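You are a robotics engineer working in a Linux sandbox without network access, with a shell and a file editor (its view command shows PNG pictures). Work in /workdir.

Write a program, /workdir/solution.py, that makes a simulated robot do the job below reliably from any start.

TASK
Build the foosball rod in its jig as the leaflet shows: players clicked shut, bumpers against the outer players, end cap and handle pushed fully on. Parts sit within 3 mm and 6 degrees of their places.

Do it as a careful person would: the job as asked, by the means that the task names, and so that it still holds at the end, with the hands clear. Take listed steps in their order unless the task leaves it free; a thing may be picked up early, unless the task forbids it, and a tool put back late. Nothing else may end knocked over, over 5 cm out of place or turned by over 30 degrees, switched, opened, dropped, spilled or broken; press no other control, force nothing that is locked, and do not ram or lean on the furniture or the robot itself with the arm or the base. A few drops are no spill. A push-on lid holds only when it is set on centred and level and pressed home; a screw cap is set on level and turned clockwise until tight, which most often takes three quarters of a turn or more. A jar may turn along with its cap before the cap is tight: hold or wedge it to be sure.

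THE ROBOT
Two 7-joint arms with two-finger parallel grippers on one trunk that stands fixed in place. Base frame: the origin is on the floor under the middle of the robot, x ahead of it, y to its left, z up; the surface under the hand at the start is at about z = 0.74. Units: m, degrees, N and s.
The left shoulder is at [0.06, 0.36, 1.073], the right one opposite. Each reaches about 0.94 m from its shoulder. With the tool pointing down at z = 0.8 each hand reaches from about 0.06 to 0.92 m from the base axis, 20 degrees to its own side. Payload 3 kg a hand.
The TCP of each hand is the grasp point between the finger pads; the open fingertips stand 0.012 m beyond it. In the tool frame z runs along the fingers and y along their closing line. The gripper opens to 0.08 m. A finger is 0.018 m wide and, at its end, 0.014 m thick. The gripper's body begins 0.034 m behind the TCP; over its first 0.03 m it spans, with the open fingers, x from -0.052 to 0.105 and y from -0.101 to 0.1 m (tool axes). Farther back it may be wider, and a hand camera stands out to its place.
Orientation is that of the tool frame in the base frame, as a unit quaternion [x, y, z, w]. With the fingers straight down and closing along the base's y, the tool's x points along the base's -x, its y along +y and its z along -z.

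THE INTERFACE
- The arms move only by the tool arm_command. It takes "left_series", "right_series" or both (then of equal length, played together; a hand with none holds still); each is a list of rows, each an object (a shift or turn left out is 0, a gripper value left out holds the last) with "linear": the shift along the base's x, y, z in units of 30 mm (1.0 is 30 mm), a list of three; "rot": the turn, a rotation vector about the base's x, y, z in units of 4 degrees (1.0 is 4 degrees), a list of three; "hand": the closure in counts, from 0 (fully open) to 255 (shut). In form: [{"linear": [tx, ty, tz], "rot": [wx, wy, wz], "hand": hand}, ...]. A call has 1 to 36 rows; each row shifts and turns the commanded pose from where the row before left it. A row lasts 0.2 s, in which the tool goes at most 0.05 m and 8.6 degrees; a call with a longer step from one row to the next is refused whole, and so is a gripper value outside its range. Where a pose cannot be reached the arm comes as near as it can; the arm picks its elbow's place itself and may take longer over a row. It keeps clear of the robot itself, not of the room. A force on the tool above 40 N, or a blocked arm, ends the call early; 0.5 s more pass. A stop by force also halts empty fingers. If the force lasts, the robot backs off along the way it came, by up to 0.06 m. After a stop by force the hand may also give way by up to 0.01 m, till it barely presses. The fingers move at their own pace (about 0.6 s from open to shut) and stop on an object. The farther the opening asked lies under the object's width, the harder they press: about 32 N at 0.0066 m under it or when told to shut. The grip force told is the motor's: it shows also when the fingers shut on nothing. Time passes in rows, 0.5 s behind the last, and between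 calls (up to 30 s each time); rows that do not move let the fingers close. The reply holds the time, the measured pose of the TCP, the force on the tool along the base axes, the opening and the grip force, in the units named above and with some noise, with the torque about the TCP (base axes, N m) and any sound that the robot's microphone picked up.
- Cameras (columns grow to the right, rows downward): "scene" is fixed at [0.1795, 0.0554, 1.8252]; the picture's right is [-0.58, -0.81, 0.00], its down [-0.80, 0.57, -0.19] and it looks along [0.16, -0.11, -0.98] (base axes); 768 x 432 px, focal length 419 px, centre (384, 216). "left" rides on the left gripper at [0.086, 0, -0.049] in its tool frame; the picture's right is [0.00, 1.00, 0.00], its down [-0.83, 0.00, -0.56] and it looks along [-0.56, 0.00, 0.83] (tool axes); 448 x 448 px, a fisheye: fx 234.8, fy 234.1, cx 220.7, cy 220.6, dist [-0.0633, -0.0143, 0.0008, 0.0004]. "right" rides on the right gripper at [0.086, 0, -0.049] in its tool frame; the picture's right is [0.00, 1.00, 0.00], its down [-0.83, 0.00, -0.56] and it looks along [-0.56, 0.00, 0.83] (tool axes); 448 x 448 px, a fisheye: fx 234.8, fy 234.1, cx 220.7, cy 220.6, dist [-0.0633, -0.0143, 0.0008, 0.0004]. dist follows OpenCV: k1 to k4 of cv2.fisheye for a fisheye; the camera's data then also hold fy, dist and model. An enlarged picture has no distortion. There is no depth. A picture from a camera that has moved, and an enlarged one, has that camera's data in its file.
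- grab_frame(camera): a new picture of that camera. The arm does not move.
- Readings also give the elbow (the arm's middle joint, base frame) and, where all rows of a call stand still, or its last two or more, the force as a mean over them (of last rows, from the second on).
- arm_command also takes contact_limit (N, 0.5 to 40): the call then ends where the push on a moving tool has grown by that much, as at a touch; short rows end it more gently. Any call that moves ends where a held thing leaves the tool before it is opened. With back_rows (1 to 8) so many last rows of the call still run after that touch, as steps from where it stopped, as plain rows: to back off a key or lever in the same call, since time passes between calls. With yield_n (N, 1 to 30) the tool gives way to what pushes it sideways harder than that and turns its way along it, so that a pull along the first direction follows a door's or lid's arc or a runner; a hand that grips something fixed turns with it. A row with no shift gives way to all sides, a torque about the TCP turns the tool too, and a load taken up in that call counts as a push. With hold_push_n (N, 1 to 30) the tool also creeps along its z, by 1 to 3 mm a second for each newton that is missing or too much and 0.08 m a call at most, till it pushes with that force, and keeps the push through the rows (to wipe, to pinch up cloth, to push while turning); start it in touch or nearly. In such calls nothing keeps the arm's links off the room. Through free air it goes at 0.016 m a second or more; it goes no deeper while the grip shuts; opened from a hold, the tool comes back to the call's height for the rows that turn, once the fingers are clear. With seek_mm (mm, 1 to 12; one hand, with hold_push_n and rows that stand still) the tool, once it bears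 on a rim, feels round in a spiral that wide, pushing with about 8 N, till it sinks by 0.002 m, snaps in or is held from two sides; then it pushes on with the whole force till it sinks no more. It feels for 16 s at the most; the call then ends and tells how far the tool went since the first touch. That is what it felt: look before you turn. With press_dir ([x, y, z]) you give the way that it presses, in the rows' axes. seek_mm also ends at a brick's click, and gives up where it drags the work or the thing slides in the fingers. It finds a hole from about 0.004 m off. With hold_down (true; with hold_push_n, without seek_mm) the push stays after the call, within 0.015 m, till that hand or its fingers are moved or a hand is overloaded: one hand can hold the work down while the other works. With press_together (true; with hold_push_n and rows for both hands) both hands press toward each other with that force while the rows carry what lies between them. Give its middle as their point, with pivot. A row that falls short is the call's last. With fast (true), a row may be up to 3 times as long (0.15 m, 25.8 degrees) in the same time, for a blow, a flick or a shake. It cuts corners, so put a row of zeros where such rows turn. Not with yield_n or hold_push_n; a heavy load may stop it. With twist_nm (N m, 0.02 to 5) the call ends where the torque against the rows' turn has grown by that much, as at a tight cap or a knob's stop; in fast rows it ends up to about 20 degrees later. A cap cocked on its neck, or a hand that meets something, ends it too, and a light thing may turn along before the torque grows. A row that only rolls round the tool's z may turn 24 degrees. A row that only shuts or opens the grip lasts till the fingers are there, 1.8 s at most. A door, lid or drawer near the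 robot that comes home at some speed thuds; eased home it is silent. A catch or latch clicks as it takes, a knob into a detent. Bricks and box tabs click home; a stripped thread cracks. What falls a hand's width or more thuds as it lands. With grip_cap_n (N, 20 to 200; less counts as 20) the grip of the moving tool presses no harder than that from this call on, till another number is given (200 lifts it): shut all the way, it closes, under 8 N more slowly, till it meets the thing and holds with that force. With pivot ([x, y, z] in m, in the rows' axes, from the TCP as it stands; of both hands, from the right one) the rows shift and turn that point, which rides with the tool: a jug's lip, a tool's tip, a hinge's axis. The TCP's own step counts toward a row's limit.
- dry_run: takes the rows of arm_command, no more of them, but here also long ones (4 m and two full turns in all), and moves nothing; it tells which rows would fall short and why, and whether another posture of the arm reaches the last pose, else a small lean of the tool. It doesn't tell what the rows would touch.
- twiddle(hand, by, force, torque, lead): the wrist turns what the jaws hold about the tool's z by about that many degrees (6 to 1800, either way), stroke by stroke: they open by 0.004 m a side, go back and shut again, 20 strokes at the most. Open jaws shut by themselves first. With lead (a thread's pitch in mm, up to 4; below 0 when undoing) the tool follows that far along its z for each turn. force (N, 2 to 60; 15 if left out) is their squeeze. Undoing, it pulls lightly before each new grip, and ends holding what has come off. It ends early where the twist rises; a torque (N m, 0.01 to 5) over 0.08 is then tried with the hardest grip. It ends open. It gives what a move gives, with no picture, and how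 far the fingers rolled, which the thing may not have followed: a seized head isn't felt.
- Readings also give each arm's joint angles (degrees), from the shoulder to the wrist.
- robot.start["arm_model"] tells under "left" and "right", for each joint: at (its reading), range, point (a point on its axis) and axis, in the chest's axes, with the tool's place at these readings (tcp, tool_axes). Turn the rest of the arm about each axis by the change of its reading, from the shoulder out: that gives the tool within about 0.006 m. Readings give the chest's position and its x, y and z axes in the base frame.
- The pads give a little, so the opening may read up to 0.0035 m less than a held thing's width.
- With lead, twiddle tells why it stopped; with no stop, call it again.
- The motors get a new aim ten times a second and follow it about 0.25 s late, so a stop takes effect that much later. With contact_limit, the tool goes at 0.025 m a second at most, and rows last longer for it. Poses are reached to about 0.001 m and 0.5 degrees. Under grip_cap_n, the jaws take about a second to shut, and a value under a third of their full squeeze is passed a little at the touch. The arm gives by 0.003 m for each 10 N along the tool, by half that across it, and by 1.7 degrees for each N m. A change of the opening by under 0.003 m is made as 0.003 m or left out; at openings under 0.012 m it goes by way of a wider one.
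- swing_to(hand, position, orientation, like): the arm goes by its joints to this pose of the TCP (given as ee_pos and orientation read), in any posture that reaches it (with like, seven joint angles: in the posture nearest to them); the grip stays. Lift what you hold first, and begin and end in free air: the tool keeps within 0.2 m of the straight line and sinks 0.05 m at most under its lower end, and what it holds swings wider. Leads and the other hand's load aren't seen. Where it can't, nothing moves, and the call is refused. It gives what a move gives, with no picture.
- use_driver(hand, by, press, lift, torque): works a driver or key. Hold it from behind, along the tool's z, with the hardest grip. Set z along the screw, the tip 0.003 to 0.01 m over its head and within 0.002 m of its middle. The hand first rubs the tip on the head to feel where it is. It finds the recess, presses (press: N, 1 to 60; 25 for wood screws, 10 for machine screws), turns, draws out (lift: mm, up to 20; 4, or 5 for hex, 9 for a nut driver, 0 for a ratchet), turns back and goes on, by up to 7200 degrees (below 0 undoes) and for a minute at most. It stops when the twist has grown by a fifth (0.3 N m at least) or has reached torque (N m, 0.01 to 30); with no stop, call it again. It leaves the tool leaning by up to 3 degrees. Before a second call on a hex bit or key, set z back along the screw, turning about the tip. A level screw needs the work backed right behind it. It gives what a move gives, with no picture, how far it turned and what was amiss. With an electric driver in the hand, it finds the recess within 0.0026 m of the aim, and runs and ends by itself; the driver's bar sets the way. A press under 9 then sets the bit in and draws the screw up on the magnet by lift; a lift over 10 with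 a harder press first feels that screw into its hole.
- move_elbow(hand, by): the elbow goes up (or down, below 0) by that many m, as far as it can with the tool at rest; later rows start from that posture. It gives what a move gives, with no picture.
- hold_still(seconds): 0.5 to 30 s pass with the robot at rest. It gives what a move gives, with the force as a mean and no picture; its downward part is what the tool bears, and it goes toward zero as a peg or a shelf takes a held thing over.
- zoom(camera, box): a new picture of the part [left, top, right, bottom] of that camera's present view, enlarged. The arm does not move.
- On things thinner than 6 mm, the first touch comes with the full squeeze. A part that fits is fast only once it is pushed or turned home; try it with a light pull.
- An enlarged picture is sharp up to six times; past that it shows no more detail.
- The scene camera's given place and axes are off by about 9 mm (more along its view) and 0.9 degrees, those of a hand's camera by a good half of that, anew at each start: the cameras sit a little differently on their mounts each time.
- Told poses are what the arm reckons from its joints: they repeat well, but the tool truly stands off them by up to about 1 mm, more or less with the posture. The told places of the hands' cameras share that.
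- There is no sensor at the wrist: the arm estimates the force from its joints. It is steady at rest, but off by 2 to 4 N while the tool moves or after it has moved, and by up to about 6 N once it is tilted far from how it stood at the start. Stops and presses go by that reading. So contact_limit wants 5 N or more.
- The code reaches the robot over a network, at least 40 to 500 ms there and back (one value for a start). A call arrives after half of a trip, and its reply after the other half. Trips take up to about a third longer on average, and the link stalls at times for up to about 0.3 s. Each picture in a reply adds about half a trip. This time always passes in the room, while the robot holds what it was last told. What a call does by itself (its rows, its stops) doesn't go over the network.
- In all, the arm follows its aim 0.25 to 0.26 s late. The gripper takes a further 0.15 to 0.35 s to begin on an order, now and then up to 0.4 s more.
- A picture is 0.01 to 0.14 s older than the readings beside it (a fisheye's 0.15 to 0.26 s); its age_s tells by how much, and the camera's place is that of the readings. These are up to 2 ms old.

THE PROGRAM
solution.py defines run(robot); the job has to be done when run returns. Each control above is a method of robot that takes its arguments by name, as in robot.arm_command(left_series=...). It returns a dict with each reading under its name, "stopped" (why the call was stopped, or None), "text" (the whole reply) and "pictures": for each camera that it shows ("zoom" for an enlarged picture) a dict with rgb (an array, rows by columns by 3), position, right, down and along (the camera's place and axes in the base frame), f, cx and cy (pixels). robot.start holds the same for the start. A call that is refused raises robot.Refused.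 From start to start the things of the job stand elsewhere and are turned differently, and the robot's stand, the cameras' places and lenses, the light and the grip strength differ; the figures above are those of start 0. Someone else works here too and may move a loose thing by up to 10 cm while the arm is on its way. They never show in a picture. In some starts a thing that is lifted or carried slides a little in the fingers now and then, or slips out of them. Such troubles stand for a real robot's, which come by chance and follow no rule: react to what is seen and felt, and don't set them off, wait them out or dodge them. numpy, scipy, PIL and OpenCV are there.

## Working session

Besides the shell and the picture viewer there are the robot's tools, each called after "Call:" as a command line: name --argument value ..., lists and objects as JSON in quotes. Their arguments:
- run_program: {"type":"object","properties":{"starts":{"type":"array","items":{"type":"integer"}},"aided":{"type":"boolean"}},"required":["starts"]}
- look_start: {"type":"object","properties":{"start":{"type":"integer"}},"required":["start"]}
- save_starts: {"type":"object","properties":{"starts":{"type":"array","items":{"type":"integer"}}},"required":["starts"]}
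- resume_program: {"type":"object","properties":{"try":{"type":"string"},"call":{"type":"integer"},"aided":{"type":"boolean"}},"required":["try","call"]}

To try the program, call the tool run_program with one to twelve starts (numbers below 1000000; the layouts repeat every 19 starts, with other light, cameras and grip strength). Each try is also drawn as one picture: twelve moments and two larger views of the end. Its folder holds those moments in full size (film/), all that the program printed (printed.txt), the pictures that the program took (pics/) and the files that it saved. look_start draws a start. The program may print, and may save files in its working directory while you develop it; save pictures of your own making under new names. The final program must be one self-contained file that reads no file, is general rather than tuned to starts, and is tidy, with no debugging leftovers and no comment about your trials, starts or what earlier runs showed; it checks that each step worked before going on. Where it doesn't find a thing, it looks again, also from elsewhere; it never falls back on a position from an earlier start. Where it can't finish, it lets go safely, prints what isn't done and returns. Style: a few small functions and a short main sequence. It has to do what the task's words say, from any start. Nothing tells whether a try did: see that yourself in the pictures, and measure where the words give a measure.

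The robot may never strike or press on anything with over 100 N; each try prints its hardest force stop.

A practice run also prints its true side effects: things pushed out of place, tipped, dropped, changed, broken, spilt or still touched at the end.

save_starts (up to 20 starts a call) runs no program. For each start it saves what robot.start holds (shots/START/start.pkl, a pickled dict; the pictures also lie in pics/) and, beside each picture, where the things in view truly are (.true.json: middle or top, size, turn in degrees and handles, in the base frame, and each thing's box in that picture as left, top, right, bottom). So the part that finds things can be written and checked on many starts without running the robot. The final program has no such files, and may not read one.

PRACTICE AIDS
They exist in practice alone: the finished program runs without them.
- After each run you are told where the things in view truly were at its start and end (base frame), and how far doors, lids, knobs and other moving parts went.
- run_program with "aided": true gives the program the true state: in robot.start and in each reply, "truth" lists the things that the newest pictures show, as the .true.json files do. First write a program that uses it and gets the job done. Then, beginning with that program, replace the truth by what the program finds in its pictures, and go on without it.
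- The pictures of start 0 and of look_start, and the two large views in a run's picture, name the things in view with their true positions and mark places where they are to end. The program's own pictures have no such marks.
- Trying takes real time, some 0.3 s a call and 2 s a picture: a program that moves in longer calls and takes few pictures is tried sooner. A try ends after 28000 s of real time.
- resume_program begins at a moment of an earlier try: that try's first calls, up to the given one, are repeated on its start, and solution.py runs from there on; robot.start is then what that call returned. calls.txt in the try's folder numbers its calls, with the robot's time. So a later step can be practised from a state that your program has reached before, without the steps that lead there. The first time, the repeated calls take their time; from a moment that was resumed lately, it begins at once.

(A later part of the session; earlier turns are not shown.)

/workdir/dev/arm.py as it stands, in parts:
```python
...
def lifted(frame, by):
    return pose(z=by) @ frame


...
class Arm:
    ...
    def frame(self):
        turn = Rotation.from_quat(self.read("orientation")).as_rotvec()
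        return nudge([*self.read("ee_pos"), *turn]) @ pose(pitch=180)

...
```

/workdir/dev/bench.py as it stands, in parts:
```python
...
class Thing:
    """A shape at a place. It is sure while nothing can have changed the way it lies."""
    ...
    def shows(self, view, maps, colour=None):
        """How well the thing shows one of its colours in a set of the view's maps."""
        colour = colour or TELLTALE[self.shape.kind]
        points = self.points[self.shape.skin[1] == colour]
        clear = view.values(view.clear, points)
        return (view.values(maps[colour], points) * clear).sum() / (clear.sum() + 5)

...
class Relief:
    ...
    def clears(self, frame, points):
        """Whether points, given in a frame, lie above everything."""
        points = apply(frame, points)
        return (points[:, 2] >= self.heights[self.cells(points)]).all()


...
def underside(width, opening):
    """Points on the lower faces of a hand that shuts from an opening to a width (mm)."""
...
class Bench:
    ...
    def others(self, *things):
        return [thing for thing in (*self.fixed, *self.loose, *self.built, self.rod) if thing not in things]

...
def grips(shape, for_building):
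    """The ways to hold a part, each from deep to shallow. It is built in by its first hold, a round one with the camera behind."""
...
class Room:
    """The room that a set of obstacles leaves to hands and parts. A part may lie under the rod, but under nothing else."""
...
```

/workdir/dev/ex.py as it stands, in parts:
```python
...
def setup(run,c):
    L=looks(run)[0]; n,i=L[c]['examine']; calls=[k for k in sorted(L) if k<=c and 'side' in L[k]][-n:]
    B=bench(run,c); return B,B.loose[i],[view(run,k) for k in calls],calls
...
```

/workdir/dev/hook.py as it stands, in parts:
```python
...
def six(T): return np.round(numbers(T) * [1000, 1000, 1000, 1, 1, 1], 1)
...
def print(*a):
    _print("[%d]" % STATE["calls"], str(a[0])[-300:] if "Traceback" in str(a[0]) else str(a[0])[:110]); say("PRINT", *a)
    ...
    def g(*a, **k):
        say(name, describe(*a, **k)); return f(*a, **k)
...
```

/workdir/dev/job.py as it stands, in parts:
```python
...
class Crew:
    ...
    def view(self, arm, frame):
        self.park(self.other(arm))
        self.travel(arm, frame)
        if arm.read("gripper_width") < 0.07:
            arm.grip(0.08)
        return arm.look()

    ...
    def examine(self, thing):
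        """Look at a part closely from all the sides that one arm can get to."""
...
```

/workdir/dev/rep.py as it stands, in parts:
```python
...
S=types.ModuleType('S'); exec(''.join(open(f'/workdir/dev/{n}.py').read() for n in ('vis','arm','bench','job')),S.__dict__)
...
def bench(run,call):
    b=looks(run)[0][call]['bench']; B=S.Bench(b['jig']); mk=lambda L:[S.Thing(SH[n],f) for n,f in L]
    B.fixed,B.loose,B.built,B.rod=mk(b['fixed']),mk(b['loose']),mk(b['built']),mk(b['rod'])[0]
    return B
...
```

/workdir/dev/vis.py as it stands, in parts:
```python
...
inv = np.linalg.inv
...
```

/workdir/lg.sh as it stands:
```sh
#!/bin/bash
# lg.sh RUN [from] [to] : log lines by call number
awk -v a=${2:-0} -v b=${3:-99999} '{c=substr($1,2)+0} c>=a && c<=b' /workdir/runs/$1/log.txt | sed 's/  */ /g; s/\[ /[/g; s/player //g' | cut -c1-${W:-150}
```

Call:
run_program --starts '[38,39,40,42,43,44,45,46,47,48]' --aided true

```text
start 38: the program ran to its end; ended at 880 s after 591 calls; force stops 0; side effects: none; picture: runs/048_start38/film.png
truly, at the start (base frame, m): player back middle [0.372, 0.227, 0.748], turned -76.0 degrees; player back middle [0.554, 0.283, 0.748], turned 89.0 degrees; player back middle [0.402, 0.117, 0.748], turned 98.0 degrees; steel rod middle [0.625, -0.127, 0.768], turned 3.0 degrees; rubber bumper middle [0.523, 0.117, 0.757], turned 95.0 degrees; rubber bumper middle [0.526, -0.379, 0.757], turned 9.0 degrees; end cap middle [0.516, 0.203, 0.756], turned -85.0 degrees; striped player front middle [0.438, -0.432, 0.745], turned -66.0 degrees; striped player front middle [0.384, -0.354, 0.745], turned -79.0 degrees; striped player front middle [0.447, -0.56, 0.745], turned -161.0 degrees; rod handle middle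 [0.543, -0.48, 0.76], turned 100.0 degrees; short parts rest middle [0.52, 0.162, 0.744], turned -85.0 degrees; leaflet middle [0.803, -0.09, 0.873], turned -97.0 degrees; rod rest middle [0.625, -0.127, 0.754], turned -87.0 degrees; long parts rest middle [0.538, -0.448, 0.744], turned -81.0 degrees; lid middle [0.97, 0.39, 0.893], turned -80.0 degrees
truly, at the end (base frame, m): player back middle [0.498, -0.15, 0.778], turned -90.0 degrees; player back middle [0.498, -0.021, 0.778], turned -90.0 degrees; player back middle [0.498, -0.279, 0.778], turned -90.0 degrees; steel rod middle [0.51, -0.15, 0.781], turned 0.0 degrees; rubber bumper middle [0.511, 0.006, 0.78], turned 180.0 degrees; rubber bumper middle [0.51, -0.306, 0.78], turned 180.0 degrees; end cap middle [0.511, 0.186, 0.78], turned 180.0 degrees; striped player front middle [0.498, -0.15, 0.787], turned -90.0 degrees; striped player front middle [0.498, -0.02, 0.787], turned -90.0 degrees; striped player front middle [0.498, -0.279, 0.787], turned -91.0 degrees; rod handle middle [0.509, -0.488, 0.781], turned 0.0 degrees; long parts rest middle [0.54, -0.447, 0.744], turned -81.0 degrees; short parts rest middle [0.52, 0.162, 0.744], turned -86.0 degrees
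[125] player back: the handle is no longer under the hand
[143] player back: the part has left the fingers
[411] bumpers: the bumper does not lie as expected
[590] The foosball rod is built.

start 39: the program ran to its end; ended at 798 s after 539 calls; force stops 0; side effects: none; picture: runs/048_start39/film.png
truly, at the start (base frame, m): player back middle [0.378, 0.046, 0.748], turned 143.0 degrees; player back middle [0.386, 0.305, 0.748], turned 97.0 degrees; player back middle [0.41, 0.471, 0.748], turned 155.0 degrees; steel rod middle [0.629, 0.095, 0.768], turned -4.0 degrees; rubber bumper middle [0.538, 0.308, 0.757], turned 113.0 degrees; rubber bumper middle [0.539, -0.303, 0.757], turned -3.0 degrees; end cap middle [0.504, 0.388, 0.756], turned -67.0 degrees; striped player front middle [0.39, -0.416, 0.745], turned 56.0 degrees; striped player front middle [0.4, -0.273, 0.745], turned -20.0 degrees; striped player front middle [0.353, -0.123, 0.745], turned -150.0 degrees; rod handle middle [0.534, -0.405, 0.76], turned 88.0 degrees; leaflet middle [0.793, -0.062, 0.873], turned -88.0 degrees; short parts rest middle [0.521, 0.349, 0.744], turned -67.0 degrees; rod rest middle [0.63, 0.095, 0.754], turned -94.0 degrees; long parts rest middle [0.536, -0.373, 0.744], turned -93.0 degrees; lid middle [0.97, 0.54, 0.893], turned -80.0 degrees
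truly, at the end (base frame, m): player back middle [0.498, -0.129, 0.778], turned -90.0 degrees; player back middle [0.498, 0.0, 0.778], turned -90.0 degrees; player back middle [0.498, 0.129, 0.778], turned -90.0 degrees; steel rod middle [0.51, 0.001, 0.781], turned 0.0 degrees; rubber bumper middle [0.511, 0.156, 0.78], turned 0.0 degrees; rubber bumper middle [0.51, -0.156, 0.78], turned 0.0 degrees; end cap middle [0.511, 0.337, 0.78], turned 0.0 degrees; striped player front middle [0.498, -0.129, 0.787], turned -90.0 degrees; striped player front middle [0.498, 0.001, 0.787], turned -91.0 degrees; striped player front middle [0.498, 0.129, 0.787], turned -90.0 degrees; rod handle middle [0.51, -0.336, 0.781], turned 0.0 degrees; long parts rest middle [0.533, -0.373, 0.744], turned -93.0 degrees; short parts rest middle [0.522, 0.35, 0.744], turned -67.0 degrees
[196] making room for the rod: the player front does not lie as expected
[538] The foosball rod is built.

start 40: the program ran to its end; ended at 788 s after 525 calls; force stops 0; side effects: none; picture: runs/048_start40/film.png
truly, at the start (base frame, m): player back middle [0.334, -0.019, 0.748], turned 43.0 degrees; player back middle [0.352, 0.099, 0.748], turned -82.0 degrees; player back middle [0.366, 0.19, 0.748], turned 30.0 degrees; steel rod middle [0.624, -0.261, 0.768], turned 3.0 degrees; rubber bumper middle [0.518, 0.07, 0.757], turned 95.0 degrees; rubber bumper middle [0.467, -0.443, 0.757], turned 10.0 degrees; end cap middle [0.511, 0.157, 0.756], turned -85.0 degrees; striped player front middle [0.339, -0.433, 0.745], turned 121.0 degrees; striped player front middle [0.364, -0.519, 0.745], turned -92.0 degrees; striped player front middle [0.458, -0.688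, 0.745], turned -5.0 degrees; rod handle middle [0.486, -0.543, 0.76], turned 101.0 degrees; rod rest middle [0.624, -0.26, 0.754], turned -87.0 degrees; long parts rest middle [0.48, -0.511, 0.744], turned -80.0 degrees; short parts rest middle [0.515, 0.115, 0.744], turned -85.0 degrees; leaflet middle [0.8, -0.22, 0.873], turned -90.0 degrees
truly, at the end (base frame, m): player back middle [0.448, -0.33, 0.778], turned -90.0 degrees; player back middle [0.448, -0.2, 0.778], turned -90.0 degrees; player back middle [0.447, -0.071, 0.778], turned -90.0 degrees; steel rod middle [0.46, -0.2, 0.781], turned 0.0 degrees; rubber bumper middle [0.46, -0.045, 0.78], turned 0.0 degrees; rubber bumper middle [0.46, -0.356, 0.78], turned 0.0 degrees; end cap middle [0.459, 0.136, 0.78], turned -180.0 degrees; striped player front middle [0.447, -0.071, 0.787], turned -90.0 degrees; striped player front middle [0.448, -0.2, 0.787], turned -90.0 degrees; striped player front middle [0.448, -0.33, 0.787], turned -89.0 degrees; rod handle middle [0.46, -0.537, 0.781], turned 0.0 degrees; long parts rest middle [0.479, -0.512, 0.744], turned -80.0 degrees; short parts rest middle [0.515, 0.115, 0.744], turned -86.0 degrees
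[130] player back: the player back does not sit in its place
[524] The foosball rod is built.

start 42: the program ran to its end; ended at 862 s after 518 calls; force stops 0; side effects: none; picture: runs/048_start42/film.png
truly, at the start (base frame, m): player back middle [0.37, -0.124, 0.748], turned 33.0 degrees; player back middle [0.429, 0.223, 0.748], turned -74.0 degrees; player back middle [0.359, 0.062, 0.748], turned 152.0 degrees; steel rod middle [0.622, 0.019, 0.768], turned 2.0 degrees; rubber bumper middle [0.534, 0.211, 0.757], turned 83.0 degrees; rubber bumper middle [0.554, -0.298, 0.757], turned 3.0 degrees; end cap middle [0.544, 0.298, 0.756], turned -97.0 degrees; striped player front middle [0.408, -0.325, 0.745], turned 128.0 degrees; striped player front middle [0.395, -0.551, 0.745], turned 48.0 degrees; striped player front middle [0.496, -0.394, 0.745], turned -175.0 degrees; rod handle middle [0.56, -0.4, 0.76], turned 95.0 degrees; long parts rest middle [0.559, -0.368, 0.744], turned -87.0 degrees; rod rest middle [0.623, 0.019, 0.754], turned -88.0 degrees; short parts rest middle [0.539, 0.256, 0.744], turned -97.0 degrees; leaflet middle [0.827, -0.129, 0.873], turned -76.0 degrees
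truly, at the end (base frame, m): player back middle [0.498, -0.18, 0.778], turned -90.0 degrees; player back middle [0.499, 0.079, 0.778], turned -90.0 degrees; player back middle [0.498, -0.05, 0.778], turned -90.0 degrees; steel rod middle [0.51, -0.049, 0.781], turned 0.0 degrees; rubber bumper middle [0.511, 0.105, 0.78], turned -180.0 degrees; rubber bumper middle [0.509, -0.206, 0.78], turned 0.0 degrees; end cap middle [0.511, 0.286, 0.78], turned 179.0 degrees; striped player front middle [0.499, 0.079, 0.787], turned -89.0 degrees; striped player front middle [0.498, -0.18, 0.787], turned -90.0 degrees; striped player front middle [0.498, -0.05, 0.787], turned -90.0 degrees; rod handle middle [0.509, -0.387, 0.781], turned 0.0 degrees; long parts rest middle [0.557, -0.368, 0.744], turned -87.0 degrees; short parts rest middle [0.539, 0.256, 0.744], turned -97.0 degrees
[517] The foosball rod is built.

start 43: the program ran to its end; ended at 904 s after 447 calls; force stops 0; side effects: none; picture: runs/048_start43/film.png
truly, at the start (base frame, m): player back middle [0.487, 0.002, 0.748], turned -19.0 degrees; player back middle [0.473, 0.224, 0.748], turned 2.0 degrees; player back middle [0.531, 0.384, 0.748], turned 14.0 degrees; steel rod middle [0.717, -0.071, 0.768], turned 0.0 degrees; rubber bumper middle [0.646, 0.153, 0.757], turned 90.0 degrees; rubber bumper middle [0.608, -0.334, 0.757], turned -17.0 degrees; end cap middle [0.645, 0.239, 0.756], turned -90.0 degrees; striped player front middle [0.463, -0.16, 0.745], turned -139.0 degrees; striped player front middle [0.475, -0.56, 0.745], turned 150.0 degrees; striped player front middle [0.492, -0.409, 0.745], turned -178.0 degrees; rod handle middle [0.58, -0.433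, 0.76], turned 75.0 degrees; long parts rest middle [0.589, -0.401, 0.744], turned -107.0 degrees; short parts rest middle [0.645, 0.198, 0.744], turned -90.0 degrees; rod rest middle [0.718, -0.071, 0.754], turned -90.0 degrees; leaflet middle [0.915, -0.133, 0.873], turned -97.0 degrees
truly, at the end (base frame, m): player back middle [0.598, 0.03, 0.778], turned -90.0 degrees; player back middle [0.598, -0.23, 0.778], turned -90.0 degrees; player back middle [0.469, 0.125, 0.748], turned 0.0 degrees; steel rod middle [0.61, -0.098, 0.781], turned 0.0 degrees; rubber bumper middle [0.79, 0.159, 0.752], turned -180.0 degrees; rubber bumper middle [0.492, -0.3, 0.752], turned 179.0 degrees; end cap middle [0.583, 0.299, 0.751], turned 0.0 degrees; striped player front middle [0.598, 0.03, 0.787], turned -89.0 degrees; striped player front middle [0.488, -0.506, 0.745], turned 150.0 degrees; striped player front middle [0.597, -0.099, 0.784], turned -89.0 degrees; rod handle middle [0.666, -0.502, 0.755], turned 0.0 degrees; long parts rest middle [0.59, -0.402, 0.744], turned -106.0 degrees; short parts rest middle [0.644, 0.198, 0.744], turned -90.0 degrees
[396] player front: the front has not clicked shut
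[408] player front: the player front is no longer under the hand
[423] player front: the fingers did not shut on the part
[438] player front: no player front is to be seen
[446] Not done: player front, player front, bumpers, end cap and handle

start 44: the program ran to its end; ended at 1027 s after 550 calls; force stops 0; side effects: none; picture: runs/048_start44/film.png
truly, at the start (base frame, m): player back middle [0.264, -0.189, 0.748], turned 135.0 degrees; player back middle [0.369, 0.103, 0.748], turned -36.0 degrees; player back middle [0.366, 0.269, 0.748], turned 7.0 degrees; steel rod middle [0.527, -0.118, 0.768], turned 0.0 degrees; rubber bumper middle [0.462, 0.082, 0.757], turned 94.0 degrees; rubber bumper middle [0.424, -0.441, 0.757], turned 12.0 degrees; end cap middle [0.457, 0.169, 0.756], turned -86.0 degrees; striped player front middle [0.304, -0.623, 0.745], turned 97.0 degrees; striped player front middle [0.622, -0.411, 0.745], turned -164.0 degrees; striped player front middle [0.299, -0.352, 0.745], turned -103.0 degrees; rod handle middle [0.446, -0.541, 0.76], turned 103.0 degrees; leaflet middle [0.691, -0.049, 0.873], turned -87.0 degrees; lid middle [0.87, 0.39, 0.893], turned -80.0 degrees; long parts rest middle [0.44, -0.51, 0.744], turned -78.0 degrees; short parts rest middle [0.46, 0.127, 0.744], turned -86.0 degrees; rod rest middle [0.528, -0.118, 0.754], turned -90.0 degrees
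truly, at the end (base frame, m): player back middle [0.397, -0.28, 0.778], turned -90.0 degrees; player back middle [0.398, -0.15, 0.778], turned -90.0 degrees; player back middle [0.398, -0.021, 0.778], turned -90.0 degrees; steel rod middle [0.41, -0.15, 0.781], turned 0.0 degrees; rubber bumper middle [0.41, 0.005, 0.78], turned 180.0 degrees; rubber bumper middle [0.409, -0.306, 0.78], turned 0.0 degrees; end cap middle [0.411, 0.186, 0.78], turned 180.0 degrees; striped player front middle [0.398, -0.15, 0.787], turned -90.0 degrees; striped player front middle [0.398, -0.021, 0.787], turned -90.0 degrees; striped player front middle [0.397, -0.279, 0.787], turned -91.0 degrees; rod handle middle [0.409, -0.487, 0.781], turned 0.0 degrees; long parts rest middle [0.439, -0.51, 0.744], turned -78.0 degrees; short parts rest middle [0.459, 0.128, 0.744], turned -86.0 degrees
[549] The foosball rod is built.

start 45: the program ran to its end; ended at 822 s after 544 calls; force stops 0; side effects: none; picture: runs/048_start45/film.png
truly, at the start (base frame, m): player back middle [0.448, 0.293, 0.748], turned 35.0 degrees; player back middle [0.341, 0.303, 0.748], turned 146.0 degrees; player back middle [0.501, 0.482, 0.748], turned -8.0 degrees; steel rod middle [0.649, 0.053, 0.768], turned -3.0 degrees; rubber bumper middle [0.572, 0.292, 0.757], turned 88.0 degrees; rubber bumper middle [0.58, -0.226, 0.757], turned -7.0 degrees; end cap middle [0.574, 0.379, 0.756], turned -92.0 degrees; striped player front middle [0.4, -0.203, 0.745], turned 21.0 degrees; striped player front middle [0.425, -0.477, 0.745], turned -91.0 degrees; striped player front middle [0.462, -0.334, 0.745], turned -9.0 degrees; rod handle middle [0.57, -0.328, 0.76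], turned 85.0 degrees; short parts rest middle [0.573, 0.337, 0.744], turned -92.0 degrees; rod rest middle [0.65, 0.053, 0.754], turned -93.0 degrees; long parts rest middle [0.574, -0.295, 0.744], turned -97.0 degrees; leaflet middle [0.806, -0.101, 0.873], turned -88.0 degrees
truly, at the end (base frame, m): player back middle [0.498, -0.13, 0.778], turned -90.0 degrees; player back middle [0.498, 0.0, 0.778], turned -90.0 degrees; player back middle [0.498, 0.129, 0.778], turned -90.0 degrees; steel rod middle [0.51, 0.001, 0.781], turned 0.0 degrees; rubber bumper middle [0.511, 0.155, 0.78], turned 0.0 degrees; rubber bumper middle [0.51, -0.156, 0.78], turned 0.0 degrees; end cap middle [0.511, 0.337, 0.78], turned 180.0 degrees; striped player front middle [0.498, 0.129, 0.787], turned -90.0 degrees; striped player front middle [0.498, -0.13, 0.787], turned -90.0 degrees; striped player front middle [0.498, 0.0, 0.787], turned -90.0 degrees; rod handle middle [0.509, -0.336, 0.781], turned 0.0 degrees; short parts rest middle [0.575, 0.337, 0.744], turned -92.0 degrees; long parts rest middle [0.573, -0.295, 0.744], turned -96.0 degrees
[57] player back: the part has left the fingers
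[195] making room for the rod: the player front is no longer under the hand
[218] making room for the rod: the player front is no longer under the hand
[543] The foosball rod is built.

start 46: the program ran to its end; ended at 817 s after 524 calls; force stops 0; side effects: none; picture: runs/048_start46/film.png
truly, at the start (base frame, m): player back middle [0.266, -0.019, 0.748], turned -121.0 degrees; player back middle [0.391, 0.464, 0.748], turned 87.0 degrees; player back middle [0.272, 0.17, 0.748], turned 173.0 degrees; steel rod middle [0.521, 0.02, 0.768], turned -1.0 degrees; rubber bumper middle [0.347, 0.25, 0.757], turned 77.0 degrees; rubber bumper middle [0.453, -0.228, 0.757], turned 2.0 degrees; end cap middle [0.367, 0.334, 0.756], turned -103.0 degrees; striped player front middle [0.347, -0.239, 0.745], turned 110.0 degrees; striped player front middle [0.554, -0.301, 0.745], turned 177.0 degrees; striped player front middle [0.332, -0.363, 0.745], turned -115.0 degrees; rod handle middle [0.457, -0.331, 0.76], turned 93.0 degrees; short parts rest middle [0.357, 0.294, 0.744], turned -103.0 degrees; leaflet middle [0.698, 0.032, 0.873], turned -94.0 degrees; long parts rest middle [0.456, -0.298, 0.744], turned -88.0 degrees; rod rest middle [0.522, 0.02, 0.754], turned -91.0 degrees; lid middle [0.87, 0.54, 0.893], turned -80.0 degrees
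truly, at the end (base frame, m): player back middle [0.398, -0.13, 0.778], turned -90.0 degrees; player back middle [0.399, 0.129, 0.778], turned -90.0 degrees; player back middle [0.398, 0.0, 0.778], turned -90.0 degrees; steel rod middle [0.41, 0.001, 0.781], turned 0.0 degrees; rubber bumper middle [0.41, 0.156, 0.78], turned -179.0 degrees; rubber bumper middle [0.409, -0.156, 0.78], turned 0.0 degrees; end cap middle [0.411, 0.337, 0.78], turned 0.0 degrees; striped player front middle [0.399, 0.129, 0.787], turned -89.0 degrees; striped player front middle [0.398, 0.0, 0.787], turned -90.0 degrees; striped player front middle [0.398, -0.13, 0.787], turned -90.0 degrees; rod handle middle [0.409, -0.336, 0.781], turned 180.0 degrees; long parts rest middle [0.455, -0.298, 0.744], turned -89.0 degrees; short parts rest middle [0.357, 0.294, 0.744], turned -102.0 degrees
[183] making room for the rod: the player front does not lie as expected
[523] The foosball rod is built.

start 47: the program ran to its end; ended at 757 s after 526 calls; force stops 0; side effects: none; picture: runs/048_start47/film.png
truly, at the start (base frame, m): player back middle [0.363, 0.112, 0.748], turned -150.0 degrees; player back middle [0.432, 0.319, 0.748], turned 62.0 degrees; player back middle [0.29, 0.11, 0.748], turned 2.0 degrees; steel rod middle [0.568, -0.051, 0.768], turned -1.0 degrees; rubber bumper middle [0.451, 0.107, 0.757], turned 83.0 degrees; rubber bumper middle [0.584, -0.452, 0.757], turned -27.0 degrees; end cap middle [0.463, 0.193, 0.756], turned -97.0 degrees; striped player front middle [0.349, -0.385, 0.745], turned 147.0 degrees; striped player front middle [0.324, -0.189, 0.745], turned 23.0 degrees; striped player front middle [0.448, -0.588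, 0.745], turned 1.0 degrees; rod handle middle [0.538, -0.543, 0.76], turned 64.0 degrees; leaflet middle [0.793, -0.252, 0.873], turned -103.0 degrees; long parts rest middle [0.553, -0.515, 0.744], turned -117.0 degrees; short parts rest middle [0.457, 0.152, 0.744], turned -97.0 degrees; rod rest middle [0.569, -0.051, 0.754], turned -91.0 degrees; lid middle [0.92, 0.39, 0.893], turned -80.0 degrees
truly, at the end (base frame, m): player back middle [0.447, -0.279, 0.778], turned -90.0 degrees; player back middle [0.449, -0.021, 0.778], turned -90.0 degrees; player back middle [0.448, -0.15, 0.778], turned -90.0 degrees; steel rod middle [0.46, -0.149, 0.781], turned 0.0 degrees; rubber bumper middle [0.461, 0.006, 0.78], turned 0.0 degrees; rubber bumper middle [0.459, -0.306, 0.78], turned 0.0 degrees; end cap middle [0.462, 0.186, 0.78], turned 0.0 degrees; striped player front middle [0.448, -0.15, 0.787], turned -90.0 degrees; striped player front middle [0.449, -0.02, 0.787], turned -91.0 degrees; striped player front middle [0.447, -0.279, 0.787], turned -91.0 degrees; rod handle middle [0.459, -0.487, 0.781], turned 0.0 degrees; long parts rest middle [0.554, -0.515, 0.744], turned -117.0 degrees; short parts rest middle [0.459, 0.152, 0.744], turned -97.0 degrees
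[266] player front: the player front does not go into its place
[525] The foosball rod is built.

start 48: the program ran to its end; ended at 817 s after 525 calls; force stops 0; side effects: none; picture: runs/048_start48/film.png
truly, at the start (base frame, m): player back middle [0.314, 0.089, 0.748], turned -51.0 degrees; player back middle [0.582, 0.336, 0.748], turned 123.0 degrees; player back middle [0.595, 0.161, 0.748], turned -18.0 degrees; steel rod middle [0.623, -0.18, 0.768], turned 4.0 degrees; rubber bumper middle [0.463, 0.176, 0.757], turned 83.0 degrees; rubber bumper middle [0.486, -0.327, 0.757], turned 5.0 degrees; end cap middle [0.473, 0.262, 0.756], turned -97.0 degrees; striped player front middle [0.328, -0.242, 0.745], turned -164.0 degrees; striped player front middle [0.331, -0.404, 0.745], turned 96.0 degrees; striped player front middle [0.365, -0.54, 0.745], turned -49.0 degrees; rod handle middle [0.496, -0.429, 0.76], turned 97.0 degrees; long parts rest middle [0.493, -0.397, 0.744], turned -85.0 degrees; short parts rest middle [0.468, 0.22, 0.744], turned -97.0 degrees; rod rest middle [0.623, -0.18, 0.754], turned -86.0 degrees; leaflet middle [0.793, -0.03, 0.873], turned -89.0 degrees
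truly, at the end (base frame, m): player back middle [0.448, -0.23, 0.778], turned -90.0 degrees; player back middle [0.448, 0.029, 0.778], turned -90.0 degrees; player back middle [0.448, -0.1, 0.778], turned -90.0 degrees; steel rod middle [0.46, -0.099, 0.781], turned 0.0 degrees; rubber bumper middle [0.461, 0.055, 0.78], turned 0.0 degrees; rubber bumper middle [0.46, -0.256, 0.78], turned 180.0 degrees; end cap middle [0.461, 0.237, 0.78], turned 0.0 degrees; striped player front middle [0.448, 0.029, 0.787], turned -90.0 degrees; striped player front middle [0.448, -0.23, 0.787], turned -89.0 degrees; striped player front middle [0.448, -0.1, 0.787], turned -90.0 degrees; rod handle middle [0.46, -0.436, 0.781], turned 1.0 degrees; long parts rest middle [0.494, -0.397, 0.744], turned -85.0 degrees; short parts rest middle [0.468, 0.221, 0.744], turned -97.0 degrees
[237] player front: the player front is no longer under the hand
[524] The foosball rod is built.
```

```bash
cd /workdir; grep -h RESULT runs/048_*/log.txt | cut -c1-50; W=170 ./lg.sh 048_start43 40 200 | head -90
```

```text
[591 880s] RESULT 11 worst 1.4 clicks 4 [(-338, 'h
[539 797s] RESULT 11 worst 1.5 clicks 4 [(-336, 'h
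[525 788s] RESULT 11 worst 1.4 clicks 4 [(-337, 'h
[518 862s] RESULT 11 worst 1.5 clicks 4 [(-337, 'h
[447 904s] RESULT 11 worst 300.1 clicks 1 [(-406, 
[550 1026s] RESULT 11 worst 1.4 clicks 4 [(-337, '
[544 822s] RESULT 11 worst 1.5 clicks 4 [(-336, 'h
[524 817s] RESULT 11 worst 1.5 clicks 4 [(-336, 'h
[526 757s] RESULT 11 worst 2.1 clicks 4 [(-337, 'h
[525 816s] RESULT 11 worst 1.5 clicks 4 [(-336, 'h
[43 74s] new back [-79.4 496.7 0. 103.7 0. 0. ] err [-0.4 0.5 0. ] yaw -0.1 tilt 0
[43 74s] new back [-118.6 113.9 0. 71.5 0. 0. ] err [-1.1 -0.2 0. ] yaw 0.7 tilt 0
[43 74s] new back [-135.7 337.6 0. 91.3 0. 0. ] err [-0.8 0.9 0. ] yaw -0.5 tilt 0
[43 74s] new front [-140. -68.4 0. -49.2 0. 0. ] err [-1.9 -0.1 0.5] yaw -0.1 tilt 0
[43 74s] new front [-142.2 -470. 0. -120.2 0. 0. ] err [-1. -0.4 0.5] yaw -0.1 tilt 0
[43 74s] new front [-118.2 -321. 0. -87.7 0. 0. ] err [-0.9 -0.7 0.5] yaw 0.5 tilt 0
[43 74s] new handle [-30.4 -332.9 20. 73.1 0. 0. ] err [-0.6 -0.3 -0. ] yaw -1.7 tilt 90
[43 74s] new end cap [36.9 340. 15.5 -93.4 0. 0. ] err [-0.5 0.8 -0.5] yaw -3.2 tilt 89
[43 74s] new bumper [37. 253.7 17. -83.1 0. 0. ] err [-1.1 0.5 -0. ] yaw 7.1 tilt 90
[43 74s] new bumper [-3. -234.3 17. 68.8 0. 0. ] err [-1.5 -0.6 -0. ] yaw -4.0 tilt 90
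[43 74s] STEP back
[43 74s] take back [-135.7 337.6 0. 91.3 0. 0. ] right grip [2.5 0. ] open 46 slide [0. 0. 0.]
[49 89s] fit take back d [-0.1 0.1 0. 0.1 0. 0. ] share 0.67 err [-0.6 -0.8 0. ] yaw 0.2 tilt 0
[52 93s] feel 8 False r left [0.3 -0.1 0.2] F [-0.4 1.1 1.1]
[58 101s] fit look_at_load back d [0.3 -0.5 -1.7 0.2 -4.9 -0.2] share 0.63 err [-0.7 -0.6 -0.3] yaw -0.1 tilt 5
[58 101s] fit look_at_load back d [6.2 -0.4 -1.7 0.2 -4.9 -0.2] share 0.64 err [-0.7 -0.6 -0.2] yaw -0.0 tilt 5
[58 101s] fit look_at_load back d [0.7 -0.4 0.3 0.4 2.5 0.2] share 0.23 err [6.7 -0.7 3.3] yaw 0.1 tilt 5
[58 101s] fit jig_in jig d [-0.6 -0.1 0.2 -0. 0. 0. ] share 0.83 
[63 107s] feel 7 False r left [0.1 0. 2.1] F [1.2 -1.1 5.1]
[68 112s] fit confirm back d [-0.5 -0.3 -0.2 -0.1 -0.6 -0.3] share 0.75 err [-0.4 -0.5 -0.3] yaw 0.1 tilt 0
[68 112s] fit jig_in jig d [-0.7 -0.2 0.2 0.2 0. 0. ] share 0.88 
[68 112s] STEP back
[68 112s] take back [-79.4 496.7 0. 103.7 0. 0. ] left grip [2.5 0. ] open 46 slide [0. 0. 0.]
[74 123s] fit take back d [-0.3 -0.2 0. -0.2 0. 0. ] share 0.66 err [-1. 0.3 0. ] yaw -0.2 tilt 0
[76 126s] feel 8 False l left [-0.1 -0.7 0.2] F [0. 0.4 -0.1]
[82 135s] fit look_at_load back d [-0.7 0.6 -0.3 -0.1 -0.7 -0.1] share 0.63 err [-0.5 1.3 -0. ] yaw -0.3 tilt 0
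[82 135s] fit look_at_load back d [5.3 0.5 -0.3 -0.1 -0.6 -0.1] share 0.64 err [-0.5 1.2 0. ] yaw -0.3 tilt 0
[82 135s] fit look_at_load back d [-6.6 0.5 -0.4 -0.1 -0.8 -0.2] share 0.65 err [-0.4 1.2 -0.1] yaw -0.3 tilt 0
[82 135s] fit jig_in jig d [0.1 0.3 0.5 0. 0. 0. ] share 0.89 
[84 138s] feel 7 True l left [1. -0.5 2.4] F [-1.5 1. 0.3]
[89 143s] fit confirm back d [0.8 -0. -0.8 -0.2 -1. -0. ] share 0.77 err [-0.5 0.9 -1. ] yaw -0.5 tilt 0
[89 143s] fit jig_in jig d [-0. 0.4 0.2 0.1 0. 0. ] share 0.87 
[89 143s] STEP back
[89 143s] take back [-118.6 113.9 0. 71.5 0. 0. ] right grip [-57. 0.] open 38 slide [0. 0. 0.]
[95 156s] fit take back d [-0.1 0.3 0. 0.2 0. 0. ] share 0.67 err [-1. -1.2 0. ] yaw 1.0 tilt 0
[97 159s] feel 8 False r left [0.2 -0.5 -0.2] F [-1.1 0.7 1. ]
[100 162s] lay_down back [-140. 120. 0. 89.8 0. 0. ]
[103 168s] feel 6 False r left [-0.2 0.6 -0.2] F [-0.1 0.7 1.6]
[107 171s] take back [-141.1 120.5 0. 90.4 0. 0. ] right grip [2.5 0. ] open 46 slide [0. 0. 0.]
[112 177s] fit take back d [0.2 -0.3 0. 0.1 0. 0. ] share 0.66 err [-0.3 -0.6 0. ] yaw 0.7 tilt 0
[115 180s] feel 8 False r left [-0.2 0. 0.5] F [0.3 1.3 1.1]
[121 189s] fit look_at_load back d [0.9 -0.1 -0.9 -0.2 -0.9 0. ] share 0.68 err [-0.6 -0.4 -0.6] yaw -0.2 tilt 0
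[121 189s] fit look_at_load back d [6.8 -0.1 -0.9 -0.2 -0.8 -0. ] share 0.68 err [-0.7 -0.4 -0.6] yaw -0.2 tilt 0
[121 189s] fit look_at_load back d [-5. -0.1 -0.9 -0.2 -1.1 -0. ] share 0.69 err [-0.6 -0.3 -0.6] yaw -0.2 tilt 0
[121 189s] fit jig_in jig d [1.8 -0.7 -0.1 -0. 0. 0. ] share 0.83 
[125 194s] feel 7 False r left [0.1 0.8 2.9] F [-2.6 -0.7 6.2]
[130 199s] fit confirm back d [1.6 0. -0.6 -0.3 -0.9 0.3] share 0.78 err [-0.2 -0.2 -0.8] yaw -0.2 tilt 0
[130 199s] fit jig_in jig d [0.8 -0.2 -0.6 -0.2 0. 0. ] share 0.82 
[130 199s] STEP making room for the rod
[130 199s] take handle [-30.4 -332.9 20. 73.1 0. 0. ] right grip [0. 0.] open 46 slide [0. 0. 0.]
[135 206s] fit take handle d [1.2 -0.3 0. -0.2 0. 0. ] share 0.56 err [0. 1.4 -0. ] yaw -1.8 tilt 90
[137 209s] feel 8 False r left [0.3 -0.4 0.1] F [-0.7 0. 0.4]
[140 214s] lay_down handle [60. -400. 15. 89.8 0. 0. ]
[143 219s] feel 6 True r left [-0.3 0.2 2.1] F [-0.1 1.2 2. ]
[148 224s] take end cap [36.9 340. 15.5 -93.4 0. 0. ] left grip [0. 0.] open 37 slide [0. 0. 0.]
[154 236s] fit take end cap d [-0.3 0.2 0. -1.9 0. 0. ] share 0.76 err [-0.4 1.4 -0.5] yaw 0.5 tilt 89
[159 241s] feel 8 False l left [-0.3 -0.2 0.4] F [-1.3 0. -0.4]
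[162 244s] lay_down end cap [-20. 400. 10.5 -90.2 0. 0. ]
[165 251s] feel 6 True l left [0.2 0.1 -0.2] F [-0.6 0.3 0.4]
[170 255s] take bumper [36.6 253.1 17. -89.3 0. 0. ] left grip [-2. 0.] open 40 slide [0. 0. 0.]
[175 262s] fit take bumper d [-0.3 -0.2 0. -0.3 0. 0. ] share 0.61 err [-0.5 1.1 -0. ] yaw -0.8 tilt 90
[177 264s] feel 8 False l left [-0.2 -0. -0.7] F [0.1 -0.5 1. ]
[180 268s] lay_down bumper [180. 260. 12. -90.2 0. 0. ]
[183 274s] feel 6 False l left [-0.5 0.1 -0.5] F [-0.9 -0.1 -0.1]
[187 277s] take bumper [-3. -234.3 17. 68.8 0. 0. ] right grip [-2. 0.] open 40 slide [0. 0. 0.]
[191 287s] new back [-4.2 -89.9 13.7 -11.9 0. 0. ] err [-4. 42.2 -16.3] yaw -11.7 tilt 0
[193 290s] fit take bumper d [0.1 0.1 0. -1.4 0. 0. ] share 0.79 err [-1.3 -0.6 -0. ] yaw 0.4 tilt 90
[195 293s] feel 8 False r left [0.3 -0.4 0.2] F [0.4 1. 1.5]
[198 296s] lay_down bumper [-120. -200. 12. 89.8 0. 0. ]
```

```bash
cd /workdir && W=150 ./lg.sh 048_start43 198 400 | grep -v "fit look_at_load\|feel 8" | head -90; cat dev/shot.py
```

```text
[198 296s] lay_down bumper [-120. -200. 12. 89.8 0. 0. ]
[201 302s] feel 6 False r left [-0.1 -0. 0.1] F [0.6 0.5 1.1]
[214 323s] examine back [-4.2 -89.9 13.7 -11.9 0. 0. ] 4 views
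[214 323s] -> front stray [-0. 0.5 41. -0.8 -1. 173.7] err [133.8 59.7 30.3] yaw -41.7 tilt 0
[214 323s] take front [-0. 0.5 41. -0.8 0. 0. ] right grip [18.1 0. ] open 46 slide [0. 0. 0.]
[219 334s] fit take front d [0.1 -1.4 0. 0.3 0. 0. ] share 0.64 
[224 341s] hand_over right
[238 372s] swing right [-27. -10. -8. 145. -2. 45. -34.]
[238 372s] lay_down front [-140. 200. 0. -90.2 0. 0. ]
[241 380s] feel 6 True l left [0.1 0.4 4.7] F [-1.3 -0.6 -0.7]
[255 399s] examine back [-140.5 196. 0. -90.6 0. 0. ] 4 views
[255 399s] -> front stray [-140.8 199.4 15.1 -90.9 0.3 -178. ] err [4.6 270.7 4.7] yaw -41.7 tilt 0
[255 399s] take front [-140.8 199.4 15.1 -90.9 0. 0. ] left grip [18. 0.] open 46 slide [0. 0. 0.]
[260 410s] fit take front d [0.5 0.5 0. 0. 0. 0. ] share 0.74 
[265 416s] hand_over left
[277 447s] lay_down front [-140. 240. 0. 89.8 0. 0. ]
[280 454s] feel 6 False r left [0.5 0.4 -0.1] F [-1.4 1.5 1.9]
[294 479s] examine back [-140. 237.2 0. 89.9 0. 0. ] 4 views
[294 479s] -> front stray [-140.1 238.8 10.9 89.2 -0.7 178.1] err [4.9 286.1 0.2] yaw -41.6 tilt 0
[294 479s] drag front
[294 479s] drag front
[294 479s] take front [-138.7 -68.6 0. -49.2 0. 0. ] right grip [18. 0.] open 46 slide [0. 0. 0.]
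[300 520s] fit take front d [-0.6 0.4 0. 0.1 0. 0. ] share 0.74 err [-1.5 1.1 0.5] yaw 0.0 tilt 0
[307 528s] lay_down front [-140. -60. 0. 89.8 0. 0. ]
[310 537s] feel 6 False r left [-0.1 -0.3 -0.2] F [-1.9 0.4 1.7]
[314 540s] drag front
[314 540s] STEP rod
[322 582s] fit grip_rod rod d [-0.1 -0.1 0. 0.1 0. 0. ] share 0.69 err [-0.3 -0.5 0. ] yaw -0.4 tilt 90
[333 596s] fit lay_rod rod d [-0.6 -2.6 0. -0.1 0. 0. ] share 0.87 err [-1.3 -2.4 0.4] yaw -0.9 tilt 90
[333 596s] fit jig_in jig d [-0.4 -0.2 0.2 0. 0. 0. ] share 0.39 
[334 596s] fit lay_rod rod d [-0.9 -0.1 0. 0. 0. 0. ] share 0.83 err [-1.2 -0.4 -0.5] yaw -0.6 tilt 90
[334 596s] fit jig_in jig d [-0.5 0.8 0.5 -0.1 0. 0. ] share 0.44 
[338 603s] STEP front
[338 603s] drag front
[338 603s] take front [-140. -60.3 0. 89.9 0. 0. ] right grip [18. 0.] open 46 slide [0. 0. 0.]
[344 640s] fit take front d [0.7 0.6 0. 0.1 0. 0. ] share 0.77 err [-0.6 0.5 0.5] yaw 0.1 tilt 0
[353 652s] fit jig_in jig d [1. -0.2 -0.2 -0.1 0. 0. ] share 0.86 
[358 658s] feel 7 True r left [0.7 0.4 4. ] F [1.4 1.4 0.8]
[364 667s] note ['heard: snap'] None
[364 667s] feel 30 True r left [0.2 0.1 12. ] F [-5.3 -3.3 24.8]
[365 668s] STEP front
[365 668s] drag front
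[365 668s] take front [-117.8 -320.4 0. -88.2 0. 0. ] right grip [18. 0.] open 46 slide [0. 0. 0.]
[370 699s] fit take front d [-0.3 0.3 0. -0. 0. 0. ] share 0.76 err [-0.4 1.2 0.5] yaw 0.1 tilt 0
[378 710s] fit jig_in jig d [-0. 0. 0. 0. 0. 0.] share 0.82 
[383 716s] feel 7 True r left [0.7 0.3 3. ] F [1.3 2.8 1.4]
[389 725s] feel 30 True r left [1.3 0.3 11.1] F [-4.7 -2. 24.6]
[392 729s] feel 30 True r left [0.5 0.5 10.8] F [-4.6 -1.9 24.8]
[395 734s] feel 30 True r left [0.6 -0.3 10.4] F [-7.7 -4.5 24.4]
[396 736s] PRINT front: the front has not clicked shut
[396 736s] recover 
"""pictures by call number: shot.py RUN call call ... (crop=N for centre crop)"""
import sys,glob; sys.path.insert(0,'/workdir/dev')
from dbg import *
def pics(run):
    calls=[int(l.split()[0]) for l in open(f'/workdir/runs/{run}/calls.txt') if 'grab_frame' in l]
    files=[f for f in sorted(glob.glob(f'/workdir/runs/{run}/pics/*.png'),key=lambda f:int(f.split('/')[-1].split('_')[0])) if not f.split('/')[-1].startswith('000')]
    return dict(zip(calls,files))
if __name__=='__main__':
    P=pics(sys.argv[1]); ims=[]
    for c in sys.argv[2:]:
        k=max(x for x in P if x<=int(c)); im=load(P[k])['rgb'][::-1,::-1].copy(); cv2.putText(im,str(k),(5,20),0,0.7,(255,255,0),2); ims.append(im)
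    save(ims,4)
```

```bash
cd /workdir && python dev/shot.py 048_start43 191 207 210 214 && cat dev/ex.py dev/rep.py
```

```text
"""offline replay of examinations: ex.py RUN [call ...] (draws when calls are given)"""
import sys; sys.path.insert(0,'/workdir/dev')
from rep import *
def exams(run): return [c for c,l in looks(run)[0].items() if 'examine' in l]
def setup(run,c):
    L=looks(run)[0]; n,i=L[c]['examine']; calls=[k for k in sorted(L) if k<=c and 'side' in L[k]][-n:]
    B=bench(run,c); return B,B.loose[i],[view(run,k) for k in calls],calls
def truth(run,c,t):
    L=looks(run)[0]; T=[q for k in sorted(L) if c-10<k<=c for q in (L[k].get('truth') or []) if TRUE.get(q['name']) and S.TELLTALE[TRUE[q['name']]]==S.TELLTALE[t.shape.kind]]
    m=S.apply(t.frame,S.core(t.shape,-12 if t.shape.kind in (S.BACK,S.FRONT) else 0))
    if not T: return 'none'
    q=min(T,key=lambda q:np.linalg.norm(m-q['centre'])); return '%s d %s tilt %s'%(q['name'].split()[-1],np.round((m-q['centre'])[:2]*1000),q.get('tilt'))
if __name__=='__main__':
    ims=[]; todo=[]
    for a in sys.argv[1:]:
        if '_' in a: todo.append([a,[]])
        else: todo[-1][1].append(int(a))
    for run,cs in todo:
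      for c in cs or exams(run):
        B,t,views,calls=setup(run,c); before=truth(run,c,t); got={}
        att=B.attitude
        def spy(*a): got['r']=att(*a); got['s']=a[0]; F=got['r'][0]; q=S.Thing(t.shape.kind.tipped(S.inv(S.levelled(F))@F),S.levelled(F)); got['shows']=np.round(np.median([(q.shows(v,v.maps),q.shows(v,v.unexplained)) for v in views],0),2); return got['r']
        B.attitude=spy; B.examine(t,views); F=got['r'][0]
        print(run,c,t.shape.name,'LOST' if t not in B.loose else 'stray' if t.stray else 'flat',np.round(six(S.inv(B.jig)@F)),'share %.2f'%got['r'][1],got['shows'],'|',truth(run,c,S.Thing(t.shape.kind,F)))
        if cs:
            for v in views[:4]:
                im=overlay(S,v,[(got['s'],F)],sc=2)[224:672,224:672][::-1,::-1].copy(); ims.append(im)
            ims+= [ims[-1]*0]*(4-len(views[:4]))
    if ims: save(ims,4)
"""offline replay of looks: rep.py RUN call ... (draws the map before the look, and what observe makes of it)"""
import sys,types,pickle; sys.path.insert(0,'/workdir/dev')
from shot import *
S=types.ModuleType('S'); exec(''.join(open(f'/workdir/dev/{n}.py').read() for n in ('vis','arm','bench','job')),S.__dict__)
SH={s.name:s for s in (S.BACK,S.FRONT,S.BUMPER,S.CAP,S.HANDLE,S.ROD,S.JIG,S.ROD_REST,S.LEAFLET,*S.RESTS)}
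TRUE={'player back':S.BACK,'striped player front':S.FRONT,'rubber bumper':S.BUMPER,'end cap':S.CAP,'rod handle':S.HANDLE}
_c={}
def looks(run):
    if run not in _c: _c[run]=({l['call']:l for l in pickle.load(open(f'/workdir/runs/{run}/looks.pkl','rb'))},pics(run))
    return _c[run]
def view(run,call):
    L,P=looks(run); l=L[call]; v=S.View(load(P[call]),l['mount'])
    for turn in (0,180): v.hide(S.FINGER,l['hand']@S.pose(yaw=turn)@S.pose(y=l['width']/2),3)
    return v
def bench(run,call):
    b=looks(run)[0][call]['bench']; B=S.Bench(b['jig']); mk=lambda L:[S.Thing(SH[n],f) for n,f in L]
    B.fixed,B.loose,B.built,B.rod=mk(b['fixed']),mk(b['loose']),mk(b['built']),mk(b['rod'])[0]
    return B
def draw(v,things,sc=1.5,col=(255,0,0),im=None):
    if im is None: im=cv2.resize((v.rgb*(0.6+0.4*v.clear[...,None])).astype('u1'),None,fx=sc,fy=sc)
    for t in things:
        pl=S.inv(v.frame)@t.frame
        try: p=t.shape.outline(S.inv(pl)[:3,3])[0]
        except Exception: continue
        for u in v.project(S.apply(pl,p)): cv2.circle(im,tuple(np.round((u+.5)*sc-.5).astype(int)),0,col,-1)
    return im
if __name__=='__main__':
    ims=[]
    for a in sys.argv[1:]:
        if '_' in a: run=a; continue
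        c=max(k for k in looks(run)[0] if k<=int(a)); v=view(run,c); B=bench(run,c); old=list(B.loose)
        im=draw(v,[S.Thing(t.shape,t.frame) for t in old],col=(255,0,0)); B.observe([v])
        im=draw(v,[t for t in B.loose if t not in old],col=(0,255,255),im=im)[::-1,::-1].copy()
        cv2.putText(im,f'{run} {c}',(5,20),0,0.6,(255,255,0),2); ims.append(im)
        print(run,c,'new',[(t.shape.name,six(S.inv(B.jig)@t.frame)[[0,1,3]]) for t in B.loose if t not in old],'gone',[(t.shape.name,round(t.range(v),2),round(t.visible(v),2),round(t.shows(v,v.maps),2)) for t in old if t not in B.loose])
    save(ims,3)
```

View /workdir/pics/m.png

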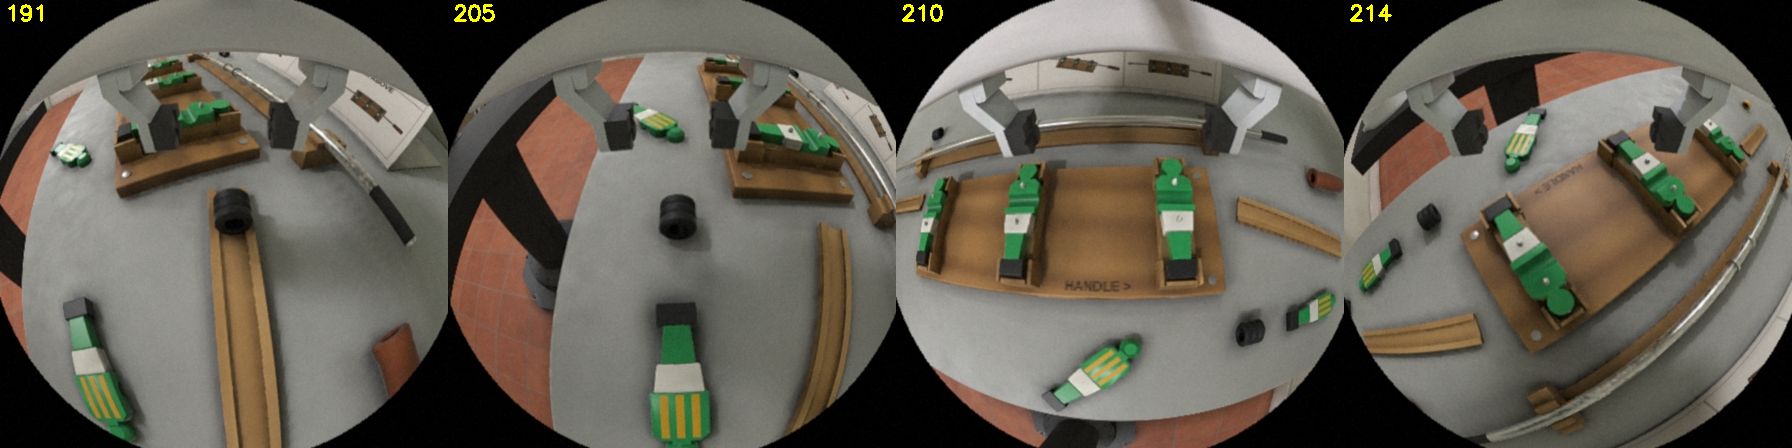

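```bash
cd /workdir && cat > /tmp/t.py <<'E'
import sys; sys.path.insert(0,'/workdir/dev')
from ex import *
run='048_start43'
v=view(run,191); B=bench(run,191)
for t in B.built: print('stripe on lifted', round(S.Thing(S.FRONT,S.lifted(t.frame,S.HALF)).shows(v,v.maps,'stripe'),2))
B,t,views,calls=setup(run,294)
for q in B.loose: print(q.shape.name, six(S.inv(B.jig)@q.frame))
B.examine(t,views); print(t.shape.name,t.stray,six(S.inv(B.jig)@t.frame),t.shape.low*1000,t.shape.high*1000)
print([len(w) for w in S.grips(t.shape,False)])
R=S.Room(B.others(t),2)
for w in S.grips(t.shape,False)[:6]:
    print([R.all.clears(t.frame@g.frame,S.underside(g.width,g.opening)) for g in w], [round((t.frame@g.frame)[2,3]-0.74,4) for g in w])
E
python /tmp/t.py 2>&1 | tail -30; W=200 ./lg.sh 048_start43 238 294 | grep -E "new|gone"
```

```text
stripe on lifted 0.92
stripe on lifted 0.96
stripe on lifted 0.0
player front [-138.71  -68.57    0.    -49.16    0.      0.  ]
player front [-142.25 -470.05    0.   -120.25    0.      0.  ]
player front [-117.8  -320.43    0.    -88.16    0.      0.  ]
handle [  55.35 -402.28   15.     89.98    0.      0.  ]
end cap [-25.2  399.57  10.5  -89.19   0.     0.  ]
bumper [181.9  260.38  12.   -87.74   0.     0.  ]
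bumper [-118.33 -199.81   12.     93.28    0.      0.  ]
player back [-140.02  237.23    0.     89.89    0.      0.  ]
player front True [-140.14  238.8    10.85   89.24    0.      0.  ] [-63.99945992 -15.35399618 -12.16486314] [40.08530219 14.99186955  0.70909718]
[2, 2, 2, 2, 2, 2, 2, 2, 2, 2, 2, 2, 2, 2, 2, 2, 2, 2, 2, 2, 2, 2, 2, 2]
[np.True_, np.True_] [np.float64(0.0133), np.float64(0.0155)]
[np.True_, np.True_] [np.float64(0.0133), np.float64(0.0155)]
[np.True_, np.True_] [np.float64(0.0131), np.float64(0.0153)]
[np.True_, np.True_] [np.float64(0.0131), np.float64(0.0153)]
[np.True_, np.True_] [np.float64(0.0124), np.float64(0.0146)]
[np.True_, np.True_] [np.float64(0.0124), np.float64(0.0146)]
```

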